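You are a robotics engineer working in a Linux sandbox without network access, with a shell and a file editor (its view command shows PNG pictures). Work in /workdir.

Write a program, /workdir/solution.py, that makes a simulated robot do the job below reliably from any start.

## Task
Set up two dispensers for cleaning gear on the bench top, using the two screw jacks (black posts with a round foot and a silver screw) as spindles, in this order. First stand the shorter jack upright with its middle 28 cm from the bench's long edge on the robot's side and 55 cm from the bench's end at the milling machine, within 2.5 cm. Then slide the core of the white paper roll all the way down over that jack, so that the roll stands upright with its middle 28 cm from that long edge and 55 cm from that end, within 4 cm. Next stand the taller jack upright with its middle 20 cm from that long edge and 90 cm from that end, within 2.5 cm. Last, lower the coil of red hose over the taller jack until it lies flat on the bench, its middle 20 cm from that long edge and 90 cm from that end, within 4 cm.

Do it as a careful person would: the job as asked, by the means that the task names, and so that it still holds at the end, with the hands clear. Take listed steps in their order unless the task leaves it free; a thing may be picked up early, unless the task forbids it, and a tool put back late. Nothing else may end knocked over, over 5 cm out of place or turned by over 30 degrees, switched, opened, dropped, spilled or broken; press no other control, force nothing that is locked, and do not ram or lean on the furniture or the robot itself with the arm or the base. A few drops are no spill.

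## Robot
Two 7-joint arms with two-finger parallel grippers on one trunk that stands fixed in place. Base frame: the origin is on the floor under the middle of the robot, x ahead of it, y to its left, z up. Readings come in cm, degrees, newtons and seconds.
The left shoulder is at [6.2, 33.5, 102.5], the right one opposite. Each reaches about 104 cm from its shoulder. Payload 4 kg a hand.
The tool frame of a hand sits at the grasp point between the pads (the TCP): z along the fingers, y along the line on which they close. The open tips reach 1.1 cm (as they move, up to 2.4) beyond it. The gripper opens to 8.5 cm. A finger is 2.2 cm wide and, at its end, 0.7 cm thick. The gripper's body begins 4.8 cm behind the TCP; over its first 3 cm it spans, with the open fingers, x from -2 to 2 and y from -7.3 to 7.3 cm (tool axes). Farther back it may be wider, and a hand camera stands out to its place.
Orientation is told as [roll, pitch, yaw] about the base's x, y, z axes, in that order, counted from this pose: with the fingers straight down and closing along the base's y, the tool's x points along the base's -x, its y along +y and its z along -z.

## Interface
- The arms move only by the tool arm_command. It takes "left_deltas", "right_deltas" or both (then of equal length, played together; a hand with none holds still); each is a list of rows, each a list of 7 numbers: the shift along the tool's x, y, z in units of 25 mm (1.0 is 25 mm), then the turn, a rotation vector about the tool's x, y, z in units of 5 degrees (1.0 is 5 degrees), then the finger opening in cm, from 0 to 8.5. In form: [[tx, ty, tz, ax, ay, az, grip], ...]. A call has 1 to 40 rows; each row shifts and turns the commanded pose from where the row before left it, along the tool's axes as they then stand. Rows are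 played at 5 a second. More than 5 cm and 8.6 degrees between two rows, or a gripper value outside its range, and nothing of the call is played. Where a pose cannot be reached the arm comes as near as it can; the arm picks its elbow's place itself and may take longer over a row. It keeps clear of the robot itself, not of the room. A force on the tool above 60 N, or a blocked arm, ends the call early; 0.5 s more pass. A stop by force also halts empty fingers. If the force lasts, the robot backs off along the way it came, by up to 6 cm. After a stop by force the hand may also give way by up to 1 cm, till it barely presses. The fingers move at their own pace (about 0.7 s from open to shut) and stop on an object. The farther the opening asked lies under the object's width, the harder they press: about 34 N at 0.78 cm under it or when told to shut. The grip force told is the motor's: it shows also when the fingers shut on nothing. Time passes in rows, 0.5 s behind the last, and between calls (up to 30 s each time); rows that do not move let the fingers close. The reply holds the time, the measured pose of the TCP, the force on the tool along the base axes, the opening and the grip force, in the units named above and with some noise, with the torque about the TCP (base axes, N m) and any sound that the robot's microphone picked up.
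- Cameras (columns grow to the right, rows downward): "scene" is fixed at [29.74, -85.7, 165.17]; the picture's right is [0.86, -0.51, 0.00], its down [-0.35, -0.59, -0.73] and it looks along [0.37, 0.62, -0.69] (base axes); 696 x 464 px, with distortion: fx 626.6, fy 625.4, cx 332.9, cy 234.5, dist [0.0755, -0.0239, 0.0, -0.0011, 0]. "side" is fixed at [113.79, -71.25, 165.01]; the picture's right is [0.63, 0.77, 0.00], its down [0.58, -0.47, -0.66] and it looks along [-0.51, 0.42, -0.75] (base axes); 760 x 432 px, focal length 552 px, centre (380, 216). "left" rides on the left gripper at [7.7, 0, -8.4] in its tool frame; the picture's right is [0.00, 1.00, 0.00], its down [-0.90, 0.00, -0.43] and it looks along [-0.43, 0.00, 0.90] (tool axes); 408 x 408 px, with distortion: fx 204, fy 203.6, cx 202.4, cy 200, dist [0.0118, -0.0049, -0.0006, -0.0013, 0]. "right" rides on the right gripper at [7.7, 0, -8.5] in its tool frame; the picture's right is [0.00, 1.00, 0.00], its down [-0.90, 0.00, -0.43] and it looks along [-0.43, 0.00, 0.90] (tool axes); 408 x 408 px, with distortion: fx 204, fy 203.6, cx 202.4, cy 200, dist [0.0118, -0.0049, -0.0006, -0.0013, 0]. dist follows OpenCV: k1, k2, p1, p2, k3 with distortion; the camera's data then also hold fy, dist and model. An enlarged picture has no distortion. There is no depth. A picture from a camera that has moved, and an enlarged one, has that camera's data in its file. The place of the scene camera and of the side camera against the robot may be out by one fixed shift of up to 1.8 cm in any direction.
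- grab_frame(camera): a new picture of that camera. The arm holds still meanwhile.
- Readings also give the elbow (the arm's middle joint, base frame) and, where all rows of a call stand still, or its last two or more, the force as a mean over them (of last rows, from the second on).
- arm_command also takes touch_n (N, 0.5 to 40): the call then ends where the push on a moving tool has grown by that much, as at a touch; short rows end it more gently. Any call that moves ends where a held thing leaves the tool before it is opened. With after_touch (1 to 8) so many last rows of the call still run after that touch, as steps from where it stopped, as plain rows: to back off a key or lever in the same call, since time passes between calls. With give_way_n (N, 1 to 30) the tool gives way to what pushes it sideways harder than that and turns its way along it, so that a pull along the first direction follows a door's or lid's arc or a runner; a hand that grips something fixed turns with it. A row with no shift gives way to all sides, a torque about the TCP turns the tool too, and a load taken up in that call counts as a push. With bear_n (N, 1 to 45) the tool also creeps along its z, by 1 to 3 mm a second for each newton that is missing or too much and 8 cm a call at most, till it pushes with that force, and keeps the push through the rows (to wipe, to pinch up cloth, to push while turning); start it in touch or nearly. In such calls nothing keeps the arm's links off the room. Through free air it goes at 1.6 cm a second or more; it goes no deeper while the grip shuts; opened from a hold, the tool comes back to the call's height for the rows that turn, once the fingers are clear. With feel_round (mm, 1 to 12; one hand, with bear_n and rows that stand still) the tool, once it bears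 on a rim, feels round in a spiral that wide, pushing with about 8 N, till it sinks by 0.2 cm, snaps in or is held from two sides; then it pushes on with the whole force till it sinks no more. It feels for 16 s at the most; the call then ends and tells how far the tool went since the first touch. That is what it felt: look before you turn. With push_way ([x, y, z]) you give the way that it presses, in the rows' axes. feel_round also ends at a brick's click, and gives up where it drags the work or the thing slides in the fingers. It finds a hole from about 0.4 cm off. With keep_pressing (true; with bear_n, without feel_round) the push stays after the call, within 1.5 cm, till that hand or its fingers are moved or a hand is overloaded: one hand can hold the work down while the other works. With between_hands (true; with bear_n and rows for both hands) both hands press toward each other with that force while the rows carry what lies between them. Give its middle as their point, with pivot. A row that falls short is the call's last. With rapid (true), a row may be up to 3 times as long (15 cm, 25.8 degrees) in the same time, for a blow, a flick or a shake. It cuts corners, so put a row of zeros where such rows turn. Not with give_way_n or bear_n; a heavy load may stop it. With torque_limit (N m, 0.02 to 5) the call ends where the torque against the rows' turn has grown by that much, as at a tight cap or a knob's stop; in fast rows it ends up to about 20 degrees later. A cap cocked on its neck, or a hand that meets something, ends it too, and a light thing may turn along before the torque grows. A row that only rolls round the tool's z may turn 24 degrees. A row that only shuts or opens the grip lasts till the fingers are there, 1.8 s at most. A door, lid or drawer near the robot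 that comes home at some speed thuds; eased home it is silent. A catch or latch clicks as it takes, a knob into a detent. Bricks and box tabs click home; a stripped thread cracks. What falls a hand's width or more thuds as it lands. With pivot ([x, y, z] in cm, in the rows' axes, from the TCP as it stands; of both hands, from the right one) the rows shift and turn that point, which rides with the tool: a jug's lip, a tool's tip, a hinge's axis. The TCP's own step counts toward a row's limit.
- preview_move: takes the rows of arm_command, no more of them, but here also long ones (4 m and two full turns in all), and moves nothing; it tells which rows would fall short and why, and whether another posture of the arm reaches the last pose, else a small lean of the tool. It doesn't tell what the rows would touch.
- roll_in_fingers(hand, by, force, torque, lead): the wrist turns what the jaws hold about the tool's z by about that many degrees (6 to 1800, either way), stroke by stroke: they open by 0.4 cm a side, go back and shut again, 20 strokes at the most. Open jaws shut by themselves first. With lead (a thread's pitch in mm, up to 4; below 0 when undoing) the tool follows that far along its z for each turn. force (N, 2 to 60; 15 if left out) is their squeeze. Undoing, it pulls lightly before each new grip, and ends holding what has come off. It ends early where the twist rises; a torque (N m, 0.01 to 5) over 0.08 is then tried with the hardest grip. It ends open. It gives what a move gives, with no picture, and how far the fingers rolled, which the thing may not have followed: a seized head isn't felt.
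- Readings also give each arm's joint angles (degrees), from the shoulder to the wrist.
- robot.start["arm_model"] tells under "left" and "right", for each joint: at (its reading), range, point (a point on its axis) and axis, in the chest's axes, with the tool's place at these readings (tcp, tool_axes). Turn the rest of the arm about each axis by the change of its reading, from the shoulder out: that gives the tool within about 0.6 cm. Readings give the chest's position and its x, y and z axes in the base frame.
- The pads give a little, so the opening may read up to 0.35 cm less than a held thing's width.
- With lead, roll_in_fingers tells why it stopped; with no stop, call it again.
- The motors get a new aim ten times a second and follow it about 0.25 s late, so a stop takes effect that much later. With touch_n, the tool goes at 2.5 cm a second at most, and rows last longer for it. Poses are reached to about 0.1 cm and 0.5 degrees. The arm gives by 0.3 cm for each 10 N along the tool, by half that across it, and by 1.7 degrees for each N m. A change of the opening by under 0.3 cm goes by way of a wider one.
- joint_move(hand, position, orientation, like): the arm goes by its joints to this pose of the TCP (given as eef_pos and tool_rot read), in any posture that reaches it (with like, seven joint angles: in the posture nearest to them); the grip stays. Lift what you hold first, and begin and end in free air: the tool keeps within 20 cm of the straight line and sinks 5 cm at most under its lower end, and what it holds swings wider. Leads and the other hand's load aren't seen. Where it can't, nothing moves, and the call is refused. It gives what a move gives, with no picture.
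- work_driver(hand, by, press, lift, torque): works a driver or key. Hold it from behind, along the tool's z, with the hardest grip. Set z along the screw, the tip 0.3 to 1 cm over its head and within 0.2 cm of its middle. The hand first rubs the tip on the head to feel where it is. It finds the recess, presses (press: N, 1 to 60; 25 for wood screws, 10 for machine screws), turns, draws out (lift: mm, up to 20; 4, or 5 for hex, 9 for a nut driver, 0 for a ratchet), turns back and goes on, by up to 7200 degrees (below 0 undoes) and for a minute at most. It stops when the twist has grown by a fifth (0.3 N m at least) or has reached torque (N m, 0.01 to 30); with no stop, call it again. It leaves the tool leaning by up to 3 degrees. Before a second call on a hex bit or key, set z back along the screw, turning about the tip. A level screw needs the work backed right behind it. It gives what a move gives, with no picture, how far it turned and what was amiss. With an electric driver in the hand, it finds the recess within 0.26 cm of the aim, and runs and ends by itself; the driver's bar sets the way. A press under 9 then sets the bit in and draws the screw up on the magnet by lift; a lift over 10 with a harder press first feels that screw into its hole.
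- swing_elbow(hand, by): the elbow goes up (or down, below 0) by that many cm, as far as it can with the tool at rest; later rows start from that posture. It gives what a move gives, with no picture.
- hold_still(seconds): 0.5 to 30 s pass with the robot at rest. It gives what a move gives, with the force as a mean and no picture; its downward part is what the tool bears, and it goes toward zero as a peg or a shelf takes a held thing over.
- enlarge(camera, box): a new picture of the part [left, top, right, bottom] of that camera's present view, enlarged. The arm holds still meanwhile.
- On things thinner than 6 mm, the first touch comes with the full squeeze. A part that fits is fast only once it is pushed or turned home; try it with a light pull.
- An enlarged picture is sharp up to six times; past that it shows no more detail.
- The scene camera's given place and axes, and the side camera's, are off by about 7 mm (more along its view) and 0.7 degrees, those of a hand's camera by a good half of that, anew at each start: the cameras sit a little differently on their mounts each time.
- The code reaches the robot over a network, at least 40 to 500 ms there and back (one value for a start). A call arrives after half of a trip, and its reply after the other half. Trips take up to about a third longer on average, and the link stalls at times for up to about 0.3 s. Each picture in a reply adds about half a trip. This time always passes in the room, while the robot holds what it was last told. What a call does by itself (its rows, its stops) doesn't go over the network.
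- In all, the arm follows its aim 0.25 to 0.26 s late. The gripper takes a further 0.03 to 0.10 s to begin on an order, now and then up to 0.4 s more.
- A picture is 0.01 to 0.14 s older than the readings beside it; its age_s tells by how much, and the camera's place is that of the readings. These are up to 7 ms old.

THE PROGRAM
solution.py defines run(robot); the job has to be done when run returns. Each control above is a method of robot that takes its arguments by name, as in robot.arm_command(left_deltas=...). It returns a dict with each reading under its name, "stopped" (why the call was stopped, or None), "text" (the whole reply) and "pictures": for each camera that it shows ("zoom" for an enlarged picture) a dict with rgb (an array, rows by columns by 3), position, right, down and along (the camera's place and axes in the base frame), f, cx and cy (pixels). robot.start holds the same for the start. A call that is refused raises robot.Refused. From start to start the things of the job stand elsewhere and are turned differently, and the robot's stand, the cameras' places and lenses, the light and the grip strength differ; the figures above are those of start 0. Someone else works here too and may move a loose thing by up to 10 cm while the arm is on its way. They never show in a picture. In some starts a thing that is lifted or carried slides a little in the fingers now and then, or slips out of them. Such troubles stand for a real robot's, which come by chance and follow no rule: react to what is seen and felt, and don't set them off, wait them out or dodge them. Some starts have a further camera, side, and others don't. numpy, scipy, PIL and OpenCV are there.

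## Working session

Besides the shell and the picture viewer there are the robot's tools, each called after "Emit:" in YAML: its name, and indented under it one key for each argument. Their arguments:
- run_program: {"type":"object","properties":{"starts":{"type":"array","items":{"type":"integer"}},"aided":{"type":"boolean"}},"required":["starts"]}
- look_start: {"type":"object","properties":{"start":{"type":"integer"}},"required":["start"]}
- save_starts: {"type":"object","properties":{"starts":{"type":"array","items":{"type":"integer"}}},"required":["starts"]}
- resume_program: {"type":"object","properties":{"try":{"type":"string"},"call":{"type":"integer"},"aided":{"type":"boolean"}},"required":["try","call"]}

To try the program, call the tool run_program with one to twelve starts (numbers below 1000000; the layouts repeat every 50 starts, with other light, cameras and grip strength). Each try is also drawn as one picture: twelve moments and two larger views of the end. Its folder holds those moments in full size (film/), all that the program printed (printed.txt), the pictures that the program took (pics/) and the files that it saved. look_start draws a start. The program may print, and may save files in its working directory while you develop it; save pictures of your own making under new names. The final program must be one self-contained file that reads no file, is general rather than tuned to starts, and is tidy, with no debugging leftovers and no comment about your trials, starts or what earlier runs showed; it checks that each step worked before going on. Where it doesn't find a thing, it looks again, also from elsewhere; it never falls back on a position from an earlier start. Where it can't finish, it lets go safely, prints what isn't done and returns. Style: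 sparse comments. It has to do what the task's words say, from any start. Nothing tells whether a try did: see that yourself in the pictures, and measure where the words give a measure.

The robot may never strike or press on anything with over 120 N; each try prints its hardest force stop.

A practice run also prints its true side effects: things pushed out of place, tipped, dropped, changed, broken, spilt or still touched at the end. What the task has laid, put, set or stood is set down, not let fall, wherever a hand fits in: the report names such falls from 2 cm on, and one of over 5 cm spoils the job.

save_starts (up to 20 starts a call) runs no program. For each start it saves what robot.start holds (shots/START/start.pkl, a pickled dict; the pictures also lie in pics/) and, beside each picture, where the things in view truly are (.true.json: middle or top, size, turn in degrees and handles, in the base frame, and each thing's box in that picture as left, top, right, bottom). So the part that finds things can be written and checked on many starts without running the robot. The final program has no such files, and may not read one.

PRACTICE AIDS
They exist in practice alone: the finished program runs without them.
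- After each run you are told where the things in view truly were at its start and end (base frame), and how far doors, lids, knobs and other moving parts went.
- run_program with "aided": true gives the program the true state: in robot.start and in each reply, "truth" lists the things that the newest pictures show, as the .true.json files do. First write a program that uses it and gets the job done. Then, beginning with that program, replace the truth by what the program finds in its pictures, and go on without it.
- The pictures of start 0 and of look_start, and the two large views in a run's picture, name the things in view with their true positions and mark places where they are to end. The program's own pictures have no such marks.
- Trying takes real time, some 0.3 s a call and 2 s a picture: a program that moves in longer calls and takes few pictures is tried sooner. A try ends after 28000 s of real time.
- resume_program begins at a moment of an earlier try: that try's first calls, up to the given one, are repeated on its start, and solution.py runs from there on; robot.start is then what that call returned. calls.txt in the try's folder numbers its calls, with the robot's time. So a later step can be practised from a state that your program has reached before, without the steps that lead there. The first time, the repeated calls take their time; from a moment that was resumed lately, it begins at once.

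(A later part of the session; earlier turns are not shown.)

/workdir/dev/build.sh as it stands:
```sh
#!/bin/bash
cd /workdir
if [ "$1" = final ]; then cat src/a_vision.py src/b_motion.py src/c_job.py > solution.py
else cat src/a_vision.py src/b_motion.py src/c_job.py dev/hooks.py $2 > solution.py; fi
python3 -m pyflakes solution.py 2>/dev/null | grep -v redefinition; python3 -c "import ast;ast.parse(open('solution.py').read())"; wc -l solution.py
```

Emit:
run_program:
  starts: [13,6,11,102,124,137]

```text
start 13: the program ran to its end; ended at 519 s after 262 calls; force stops 0; side effects: none; picture: runs/031_start13/film.png
truly, at the start (base frame, cm): screw jack middle [62.7, -30.8, 75.6], turned 115.0 degrees; steel bench top top [76.5, 5.0, 72.0], turned -180.0 degrees; paper towel roll middle [68.7, -0.1, 83.5], turned -116.0 degrees; screw jack middle [53.5, -4.0, 78.0], turned -174.0 degrees; coiled hose middle [65.1, 29.7, 75.4], turned 91.0 degrees; jack five head middle [53.5, -4.0, 93.0], turned to -0.0 degrees (shut 0.0, open 3600.0); jack five thread middle [53.5, -4.0, 86.3], slid to -0.0 (shut 0.0, open 2.0); jack three head middle [62.7, -30.8, 84.0], turned to -0.0 degrees (shut 0.0, open 3600.0); jack three thread middle [62.7, -30.8, 79.3], slid to -0.0 (shut 0.0, open 2.0); degreaser bottle trigger middle [53.1, 59.0, 90.0], turned to -0.0 degrees (shut 0.0, open 20.0)
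truly, at the end (base frame, cm): screw jack middle [77.9, -22.7, 75.6], turned 121.0 degrees; steel bench top top [76.5, 5.0, 72.0], turned -180.0 degrees; paper towel roll middle [77.3, -22.2, 85.4], turned -159.0 degrees; screw jack middle [70.0, 12.4, 78.0], turned -154.0 degrees; coiled hose middle [69.7, 13.7, 75.4], turned 106.0 degrees; jack five head middle [70.0, 12.4, 93.0], turned to 0.0 degrees (shut 0.0, open 3600.0); jack five thread middle [70.0, 12.4, 86.3], slid to -0.0 (shut 0.0, open 2.0); jack three head middle [77.9, -22.7, 84.0], turned to 0.0 degrees (shut 0.0, open 3600.0); program nine key middle [78.2, -62.7, 102.2], slid to -0.0 (shut 0.0, open 0.2); jack three thread middle [77.9, -22.7, 79.3], slid to -0.0 (shut 0.0, open 2.0); degreaser bottle trigger middle [53.1, 59.0, 90.0], turned to -0.0 degrees (shut 0.0, open 20.0); program eight key middle [80.2, -62.7, 102.2], slid to -0.0 (shut 0.0, open 0.2); program seven key middle [82.3, -62.7, 102.2], slid to -0.0 (shut 0.0, open 0.2)
truly, parts that move: jack five head turns from 0 (shut) to 3600 (open) degrees: -0 at the start, -0 to -0 on the way, 0 at the end; jack five thread slides from 0 (shut) to 20 (open) mm: -0 at the start, -0 to -0 on the way, -0 at the end; jack three head turns from 0 (shut) to 3600 (open) degrees: -0 at the start, -0 to 0.1 on the way, 0 at the end; jack three thread slides from 0 (shut) to 20 (open) mm: -0 at the start, -0 to -0 on the way, -0 at the end; degreaser bottle trigger turns from 0 (shut) to 20 (open) degrees: -0 at the start, -0 to -0 on the way, -0 at the end; program nine key slides from 0 (shut) to 2 (open) mm: -0 at the start, -0 to -0 on the way, -0 at the end; program eight key slides from 0 (shut) to 2 (open) mm: -0 at the start, -0 to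 -0 on the way, -0 at the end; program seven key slides from 0 (shut) to 2 (open) mm: -0 at the start, -0 to -0 on the way, -0 at the end

start 6: the program ran to its end; ended at 555 s after 279 calls; force stops 0; side effects: none; picture: runs/031_start6/film.png
truly, at the start (base frame, cm): screw jack middle [71.3, -20.4, 75.6], turned 123.0 degrees; steel bench top top [76.5, 5.0, 72.0], turned 180.0 degrees; paper towel roll middle [66.8, 5.9, 83.5], turned 51.0 degrees; screw jack middle [54.0, -7.1, 78.0], turned 150.0 degrees; coiled hose middle [62.8, 33.5, 75.4], turned -15.0 degrees; jack five head middle [54.0, -7.1, 93.0], turned to -0.0 degrees (shut 0.0, open 3600.0); jack five thread middle [54.0, -7.1, 86.3], slid to -0.0 (shut 0.0, open 2.0); jack three head middle [71.3, -20.4, 84.0], turned to -0.0 degrees (shut 0.0, open 3600.0); jack three thread middle [71.3, -20.4, 79.3], slid to -0.0 (shut 0.0, open 2.0); degreaser bottle trigger middle [53.1, 58.9, 90.0], turned to -0.0 degrees (shut 0.0, open 20.0); degreaser bottle middle [56.0, 60.0, 83.2], turned 20.0 degrees; vice two front jaw middle [89.0, 39.9, 80.5], slid to 0.61 (shut 0.0, open 1.2); sponge middle [69.0, 61.0, 73.6]; vice two screw middle [92.7, 39.9, 79.9], turned to 885.0 degrees (shut 0.0, open 1800.0)
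truly, at the end (base frame, cm): screw jack middle [78.1, -23.0, 75.6], turned 109.0 degrees; steel bench top top [76.5, 5.0, 72.0], turned 180.0 degrees; paper towel roll middle [77.9, -22.5, 85.5], turned 22.0 degrees; screw jack middle [70.2, 12.2, 78.0], turned 173.0 degrees; coiled hose middle [69.7, 13.1, 75.4], turned 17.0 degrees; jack five head middle [70.2, 12.2, 93.0], turned to 0.4 degrees (shut 0.0, open 3600.0); feed dial middle [58.5, -62.9, 113.2], turned to 30.0 degrees (shut -90.0, open 90.0); cycle stop button middle [47.3, -62.9, 112.6], slid to -0.0 (shut 0.0, open 0.4); jack five thread middle [70.2, 12.2, 86.3], slid to 0.0 (shut 0.0, open 2.0); emergency stop button middle [47.5, -62.7, 122.9], slid to 0.0 (shut 0.0, open 0.8); cycle start button middle [47.3, -63.8, 117.4], slid to -0.0 (shut 0.0, open 0.4); mode dial middle [67.0, -62.8, 112.8], turned to 60.0 degrees (shut -60.0, open 60.0); hold key middle [55.6, -65.0, 120.8], slid to -0.0 (shut 0.0, open 0.2); a lock key middle [55.3, -65.6, 123.7], slid to -0.0 (shut 0.0, open 0.2); c lock key middle [53.0, -65.6, 123.7], slid to -0.0 (shut 0.0, open 0.2); z lock key middle [59.9, -65.5, 123.4], slid to -0.0 (shut 0.0, open 0.2)
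truly, parts that move: jack five head turns from 0 (shut) to 3600 (open) degrees: -0 at the start, -0 to 0.4 on the way, 0.4 at the end; jack five thread slides from 0 (shut) to 20 (open) mm: -0 at the start, -0 to -0 on the way, 0 at the end; jack three head turns from 0 (shut) to 3600 (open) degrees: -0 at the start, -0 to -0 on the way, 0 at the end; jack three thread slides from 0 (shut) to 20 (open) mm: -0 at the start, -0 to -0 on the way, -0 at the end; degreaser bottle trigger turns from 0 (shut) to 20 (open) degrees: -0 at the start, -0 to -0 on the way, -0 at the end; vice two front jaw slides from 0 (shut) to 12 (open) mm: 6.1 at the start, 6.1 to 6.1 on the way, 6.1 at the end; vice two screw turns from 0 (shut) to 1800 (open) degrees: 885 at the start, 885 to 885 on the way, 885 at the end; feed dial turns from -90 (shut) to 90 (open) degrees: 30 at the start, 30 to 30 on the way, 30 at the end

start 11: the program ran to its end; ended at 546 s after 281 calls; force stops 0; side effects: none; picture: runs/031_start11/film.png
truly, at the start (base frame, cm): screw jack middle [67.5, -43.2, 75.6], turned -88.0 degrees; steel bench top top [76.5, 5.0, 72.0], turned 180.0 degrees; paper towel roll middle [79.4, -5.2, 83.5], turned 53.0 degrees; screw jack middle [58.2, -12.4, 78.0], turned -175.0 degrees; coiled hose middle [63.7, 36.2, 75.4], turned -3.0 degrees; jack five head middle [58.2, -12.4, 93.0], turned to -0.0 degrees (shut 0.0, open 3600.0); jack five thread middle [58.2, -12.4, 86.3], slid to -0.0 (shut 0.0, open 2.0); jack three head middle [67.5, -43.2, 84.0], turned to -0.0 degrees (shut 0.0, open 3600.0); cycle stop button middle [47.3, -62.9, 112.6], slid to -0.0 (shut 0.0, open 0.4); jack three thread middle [67.5, -43.2, 79.3],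 slid to -0.0 (shut 0.0, open 2.0); feed dial middle [58.5, -62.9, 113.2], turned to 30.0 degrees (shut -90.0, open 90.0); cycle start button middle [47.3, -63.8, 117.4], slid to -0.0 (shut 0.0, open 0.4); emergency stop button middle [47.5, -62.7, 122.9], slid to 0.0 (shut 0.0, open 0.8); end key middle [55.7, -64.4, 117.9], slid to -0.0 (shut 0.0, open 0.2); rel key middle [58.0, -64.4, 117.7], slid to -0.0 (shut 0.0, open 0.2); count zero key middle [53.3, -65.0, 120.8], slid to -0.0 (shut 0.0, open 0.2)
truly, at the end (base frame, cm): screw jack middle [77.9, -22.8, 75.6], turned -71.0 degrees; steel bench top top [76.5, 5.0, 72.0], turned 180.0 degrees; paper towel roll middle [77.4, -22.3, 85.4], turned 50.0 degrees; screw jack middle [70.3, 12.3, 78.0], turned -162.0 degrees; coiled hose middle [70.6, 11.8, 75.4], turned -13.0 degrees; jack five head middle [70.3, 12.3, 93.0], turned to 0.1 degrees (shut 0.0, open 3600.0); feed dial middle [58.5, -62.9, 113.2], turned to 30.0 degrees (shut -90.0, open 90.0); cycle stop button middle [47.3, -62.9, 112.6], slid to -0.0 (shut 0.0, open 0.4); emergency stop button middle [47.5, -62.7, 122.9], slid to 0.0 (shut 0.0, open 0.8); end key middle [55.7, -64.4, 117.9], slid to -0.0 (shut 0.0, open 0.2); rel key middle [58.0, -64.4, 117.7], slid to -0.0 (shut 0.0, open 0.2); jack five thread middle [70.3, 12.3, 86.3], slid to 0.0 (shut 0.0, open 2.0); cycle start button middle [47.3, -63.8, 117.4], slid to -0.0 (shut 0.0, open 0.4); abs key middle [60.3, -64.4, 117.7], slid to -0.0 (shut 0.0, open 0.2); mode dial middle [67.0, -62.8, 112.8], turned to 60.0 degrees (shut -60.0, open 60.0); hold key middle [55.6, -65.0, 120.8], slid to -0.0 (shut 0.0, open 0.2)
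truly, parts that move: jack five head turns from 0 (shut) to 3600 (open) degrees: -0 at the start, -0 to 0.1 on the way, 0.1 at the end; jack five thread slides from 0 (shut) to 20 (open) mm: -0 at the start, -0 to -0 on the way, 0 at the end; jack three head turns from 0 (shut) to 3600 (open) degrees: -0 at the start, -0 to -0 on the way, -0 at the end; cycle stop button slides from 0 (shut) to 4 (open) mm: -0 at the start, -0 to -0 on the way, -0 at the end; jack three thread slides from 0 (shut) to 20 (open) mm: -0 at the start, -0 to -0 on the way, -0 at the end; feed dial turns from -90 (shut) to 90 (open) degrees: 30 at the start, 30 to 30 on the way, 30 at the end; cycle start button slides from 0 (shut) to 4 (open) mm: -0 at the start, -0 to -0 on the way, -0 at the end; emergency stop button slides from 0 (shut) to 8 (open) mm: 0 at the start, 0 to 0 on the way, 0 at the end

start 102: the program ran to its end; ended at 537 s after 246 calls; force stops 0; side effects: none; picture: runs/031_start102/film.png
truly, at the start (base frame, cm): screw jack middle [62.6, -44.5, 75.6], turned -121.0 degrees; steel bench top top [76.5, 0.0, 72.0], turned 180.0 degrees; paper towel roll middle [86.6, -11.3, 83.5], turned -16.0 degrees; screw jack middle [57.3, -17.4, 78.0], turned 177.0 degrees; coiled hose middle [66.0, 29.7, 75.4], turned 104.0 degrees; jack five head middle [57.3, -17.4, 93.0], turned to -0.0 degrees (shut 0.0, open 3600.0); jack five thread middle [57.3, -17.4, 86.3], slid to -0.0 (shut 0.0, open 2.0); jack three head middle [62.6, -44.5, 84.0], turned to -0.0 degrees (shut 0.0, open 3600.0); jack three thread middle [62.6, -44.5, 79.3], slid to -0.0 (shut 0.0, open 2.0)
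truly, at the end (base frame, cm): screw jack middle [77.9, -28.0, 75.6], turned -104.0 degrees; steel bench top top [76.5, 0.0, 72.0], turned 180.0 degrees; paper towel roll middle [78.2, -27.9, 85.5], turned -38.0 degrees; screw jack middle [70.1, 7.1, 78.0], turned -169.0 degrees; coiled hose middle [70.7, 5.6, 75.4], turned 93.0 degrees; jack five head middle [70.1, 7.1, 93.0], turned to 0.0 degrees (shut 0.0, open 3600.0); jack five thread middle [70.1, 7.1, 86.3], slid to 0.0 (shut 0.0, open 2.0); jack three head middle [77.9, -28.0, 84.0], turned to -0.0 degrees (shut 0.0, open 3600.0); degreaser bottle trigger middle [53.1, 53.9, 90.0], turned to -0.0 degrees (shut 0.0, open 20.0); jack three thread middle [77.9, -28.0, 79.3], slid to -0.0 (shut 0.0, open 2.0); program eighteen key middle [70.3, -67.7, 102.2], slid to -0.0 (shut 0.0, open 0.2); program seventeen key middle [72.3, -67.7, 102.2], slid to -0.0 (shut 0.0, open 0.2); program thirteen key middle [74.4, -67.7, 104.5], slid to -0.0 (shut 0.0, open 0.2); program sixteen key middle [74.4, -67.7, 102.2], slid to -0.0 (shut 0.0, open 0.2)
truly, parts that move: jack five head turns from 0 (shut) to 3600 (open) degrees: -0 at the start, -0 to -0 on the way, 0 at the end; jack five thread slides from 0 (shut) to 20 (open) mm: -0 at the start, -0 to -0 on the way, 0 at the end; jack three head turns from 0 (shut) to 3600 (open) degrees: -0 at the start, -0 to -0 on the way, -0 at the end; jack three thread slides from 0 (shut) to 20 (open) mm: -0 at the start, -0 to -0 on the way, -0 at the end; program eighteen key slides from 0 (shut) to 2 (open) mm: -0 at the start, -0 to -0 on the way, -0 at the end; program seventeen key slides from 0 (shut) to 2 (open) mm: -0 at the start, -0 to -0 on the way, -0 at the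 end; program thirteen key slides from 0 (shut) to 2 (open) mm: -0 at the start, -0 to -0 on the way, -0 at the end; program sixteen key slides from 0 (shut) to 2 (open) mm: -0 at the start, -0 to -0 on the way, -0 at the end

start 124: the program ran to its end; ended at 571 s after 293 calls; force stops 0; side effects: none; picture: runs/031_start124/film.png
truly, at the start (base frame, cm): screw jack middle [78.2, -41.1, 75.6], turned -25.0 degrees; steel bench top top [81.5, 0.0, 72.0], turned 180.0 degrees; paper towel roll middle [71.1, -2.8, 83.5], turned 56.0 degrees; screw jack middle [59.0, -21.7, 78.0], turned 58.0 degrees; coiled hose middle [73.0, 32.0, 75.4], turned 180.0 degrees; cycle stop button middle [52.3, -67.9, 112.6], slid to -0.0 (shut 0.0, open 0.4); cycle start button middle [52.3, -68.8, 117.4], slid to -0.0 (shut 0.0, open 0.4); count zero key middle [58.3, -70.0, 120.8], slid to -0.0 (shut 0.0, open 0.2); end key middle [60.7, -69.4, 117.9], slid to -0.0 (shut 0.0, open 0.2); feed dial middle [63.5, -67.9, 113.2], turned to 30.0 degrees (shut -90.0, open 90.0); hold key middle [60.6, -70.0, 120.8], slid to -0.0 (shut 0.0, open 0.2); rel key middle [63.0, -69.4, 117.7], slid to -0.0 (shut 0.0, open 0.2); abs key middle [65.3, -69.4, 117.7], slid to -0.0 (shut 0.0, open 0.2); tilt key middle [64.9, -70.0, 120.6], slid to -0.0 (shut 0.0, open 0.2); c two-seventy key middle [67.2, -70.0, 120.6], slid to -0.0 (shut 0.0, open 0.2); inch key middle [69.9, -69.4, 117.5], slid to -0.0 (shut 0.0, open 0.2)
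truly, at the end (base frame, cm): screw jack middle [83.0, -27.7, 75.6], turned -15.0 degrees; steel bench top top [81.5, 0.0, 72.0], turned 180.0 degrees; paper towel roll middle [83.2, -27.4, 85.5], turned 39.0 degrees; screw jack middle [75.1, 7.4, 78.0], turned 75.0 degrees; coiled hose middle [75.6, 7.5, 75.4], turned -171.0 degrees; jack five head middle [75.1, 7.4, 93.0], turned to 0.0 degrees (shut 0.0, open 3600.0); cycle stop button middle [52.3, -67.9, 112.6], slid to -0.0 (shut 0.0, open 0.4); jack five thread middle [75.1, 7.4, 86.3], slid to 0.0 (shut 0.0, open 2.0); feed dial middle [63.5, -67.9, 113.2], turned to 30.0 degrees (shut -90.0, open 90.0); cycle start button middle [52.3, -68.8, 117.4], slid to -0.0 (shut 0.0, open 0.4); degreaser bottle trigger middle [58.1, 53.9, 90.0], turned to -0.0 degrees (shut 0.0, open 20.0); end key middle [60.7, -69.4, 117.9], slid to -0.0 (shut 0.0, open 0.2); rel key middle [63.0, -69.4, 117.7], slid to -0.0 (shut 0.0, open 0.2); count zero key middle [58.3, -70.0, 120.8], slid to -0.0 (shut 0.0, open 0.2); hold key middle [60.6, -70.0, 120.8], slid to -0.0 (shut 0.0, open 0.2); abs key middle [65.3, -69.4, 117.7], slid to -0.0 (shut 0.0, open 0.2)
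truly, parts that move: cycle stop button slides from 0 (shut) to 4 (open) mm: -0 at the start, -0 to -0 on the way, -0 at the end; cycle start button slides from 0 (shut) to 4 (open) mm: -0 at the start, -0 to -0 on the way, -0 at the end; count zero key slides from 0 (shut) to 2 (open) mm: -0 at the start, -0 to -0 on the way, -0 at the end; end key slides from 0 (shut) to 2 (open) mm: -0 at the start, -0 to -0 on the way, -0 at the end; feed dial turns from -90 (shut) to 90 (open) degrees: 30 at the start, 30 to 30 on the way, 30 at the end; hold key slides from 0 (shut) to 2 (open) mm: -0 at the start, -0 to -0 on the way, -0 at the end; rel key slides from 0 (shut) to 2 (open) mm: -0 at the start, -0 to -0 on the way, -0 at the end; abs key slides from 0 (shut) to 2 (open) mm: -0 at the start, -0 to -0 on the way, -0 at the end

start 137: the program ran to its end; ended at 520 s after 245 calls; force stops 0; side effects: none; picture: runs/031_start137/film.png
truly, at the start (base frame, cm): screw jack middle [65.8, -25.2, 75.6], turned 83.0 degrees; steel bench top top [76.5, 0.0, 72.0], turned -180.0 degrees; paper towel roll middle [98.0, -14.3, 83.5], turned -13.0 degrees; screw jack middle [63.3, -7.2, 78.0], turned -112.0 degrees; coiled hose middle [61.8, 35.4, 75.4], turned -92.0 degrees; jack three head middle [65.8, -25.2, 84.0], turned to -0.0 degrees (shut 0.0, open 3600.0); jack five head middle [63.3, -7.2, 93.0], turned to -0.0 degrees (shut 0.0, open 3600.0); jack five thread middle [63.3, -7.2, 86.3], slid to -0.0 (shut 0.0, open 2.0); jack three thread middle [65.8, -25.2, 79.3], slid to -0.0 (shut 0.0, open 2.0); degreaser bottle middle [56.0, 55.0, 83.2], turned 20.0 degrees
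truly, at the end (base frame, cm): screw jack middle [78.0, -27.7, 75.6], turned 80.0 degrees; steel bench top top [76.5, 0.0, 72.0], turned -180.0 degrees; paper towel roll middle [77.6, -27.4, 85.5], turned -28.0 degrees; screw jack middle [70.0, 7.3, 78.0], turned -105.0 degrees; coiled hose middle [70.2, 7.5, 75.4], turned -87.0 degrees; jack five head middle [70.0, 7.3, 93.0], turned to -0.0 degrees (shut 0.0, open 3600.0); jack five thread middle [70.0, 7.3, 86.3], slid to -0.0 (shut 0.0, open 2.0); jack three head middle [78.0, -27.7, 84.0], turned to 0.1 degrees (shut 0.0, open 3600.0); degreaser bottle trigger middle [53.1, 54.0, 90.0], turned to -0.0 degrees (shut 0.0, open 20.0); jack three thread middle [78.0, -27.7, 79.3], slid to 0.0 (shut 0.0, open 2.0)
truly, parts that move: jack three head turns from 0 (shut) to 3600 (open) degrees: -0 at the start, -0 to 0.1 on the way, 0.1 at the end; jack five head turns from 0 (shut) to 3600 (open) degrees: -0 at the start, -0 to -0 on the way, -0 at the end; jack five thread slides from 0 (shut) to 20 (open) mm: -0 at the start, -0 to -0 on the way, -0 at the end; jack three thread slides from 0 (shut) to 20 (open) mm: -0 at the start, -0 to -0 on the way, 0 at the end; degreaser bottle trigger turns from 0 (shut) to 20 (open) degrees: -0 at the start, -0 to -0 on the way, -0 at the end; vice two front jaw slides from 0 (shut) to 12 (open) mm: 6.1 at the start, 6.1 to 6.1 on the way, 6.1 at the end; program eighteen key slides from 0 (shut) to 2 (open) mm: -0 at the start, -0 to -0 on the way, -0 at the end; program seventeen key slides from 0 (shut) to 2 (open) mm: -0 at the start, -0 to -0 on the way, -0 at the end
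```

```bash
cd /workdir && python dev/ev.py 031 | cut -c1-420; dev/build.sh final; md5sum solution.py; cp solution.py dev/final_candidate.py; ls runs | sed 's/.*start//' | sort -n | uniq | tr '\n' ' '
```

```text
102 536 [paper #97r5 z111: test setback] [hose #200l8 z102: test setback]
11 545 [paper #69r6 z111: test setback] [paper #69r6 z111: test no path] snag(#115r28 z101 row5) [hose #180l3 z102: test setback] [hose #211l28 z94 row19: the load touched something] [hose #239l28 z83 row7: the load touched something]
124 570 [short #36r12 z93: the short jack isn't where it was] LEFT [paper #89r3 z100: the held thing slipped out] [paper #115r5 z111: test setback] [hose #219l8 z101: test setback] [hose #251l28 z82 row5: the load touched something] [hose #253l3 z81: the held thing slipped out]
13 519 LEFT [paper #74r3 z100: the held thing slipped out] [paper #100r3 z110: test setback] snag(#146r28 z101 row8) [hose #215l3 z102: test setback]
137 519 [paper #95r5 z111: test setback] [hose #199l8 z102: test setback]
6 555 [short #38r9 z87 row2: the load touched something] [paper #94r5 z111: test setback] [paper #94r5 z111: test no path] snag(#138r40 z107 row32) [hose #204l8 z102: test setback] [hose #236l28 z86 row10: the load touched something]
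1289 solution.py
18dec9bfddca71c7afe5e5c3e1e1ffad  solution.py
0 1 3 4 5 6 7 9 11 12 13 15 16 18 20 24 32 34 35 46 50 102 103 104 106 108 109 110 111 112 113 114 115 116 117 118 119 120 121 122 123 124 125 126 127 128 129 130 131 132 133 134 135 136 137 138 139 140 141 142 143 144 145 146 147 148 149 
```

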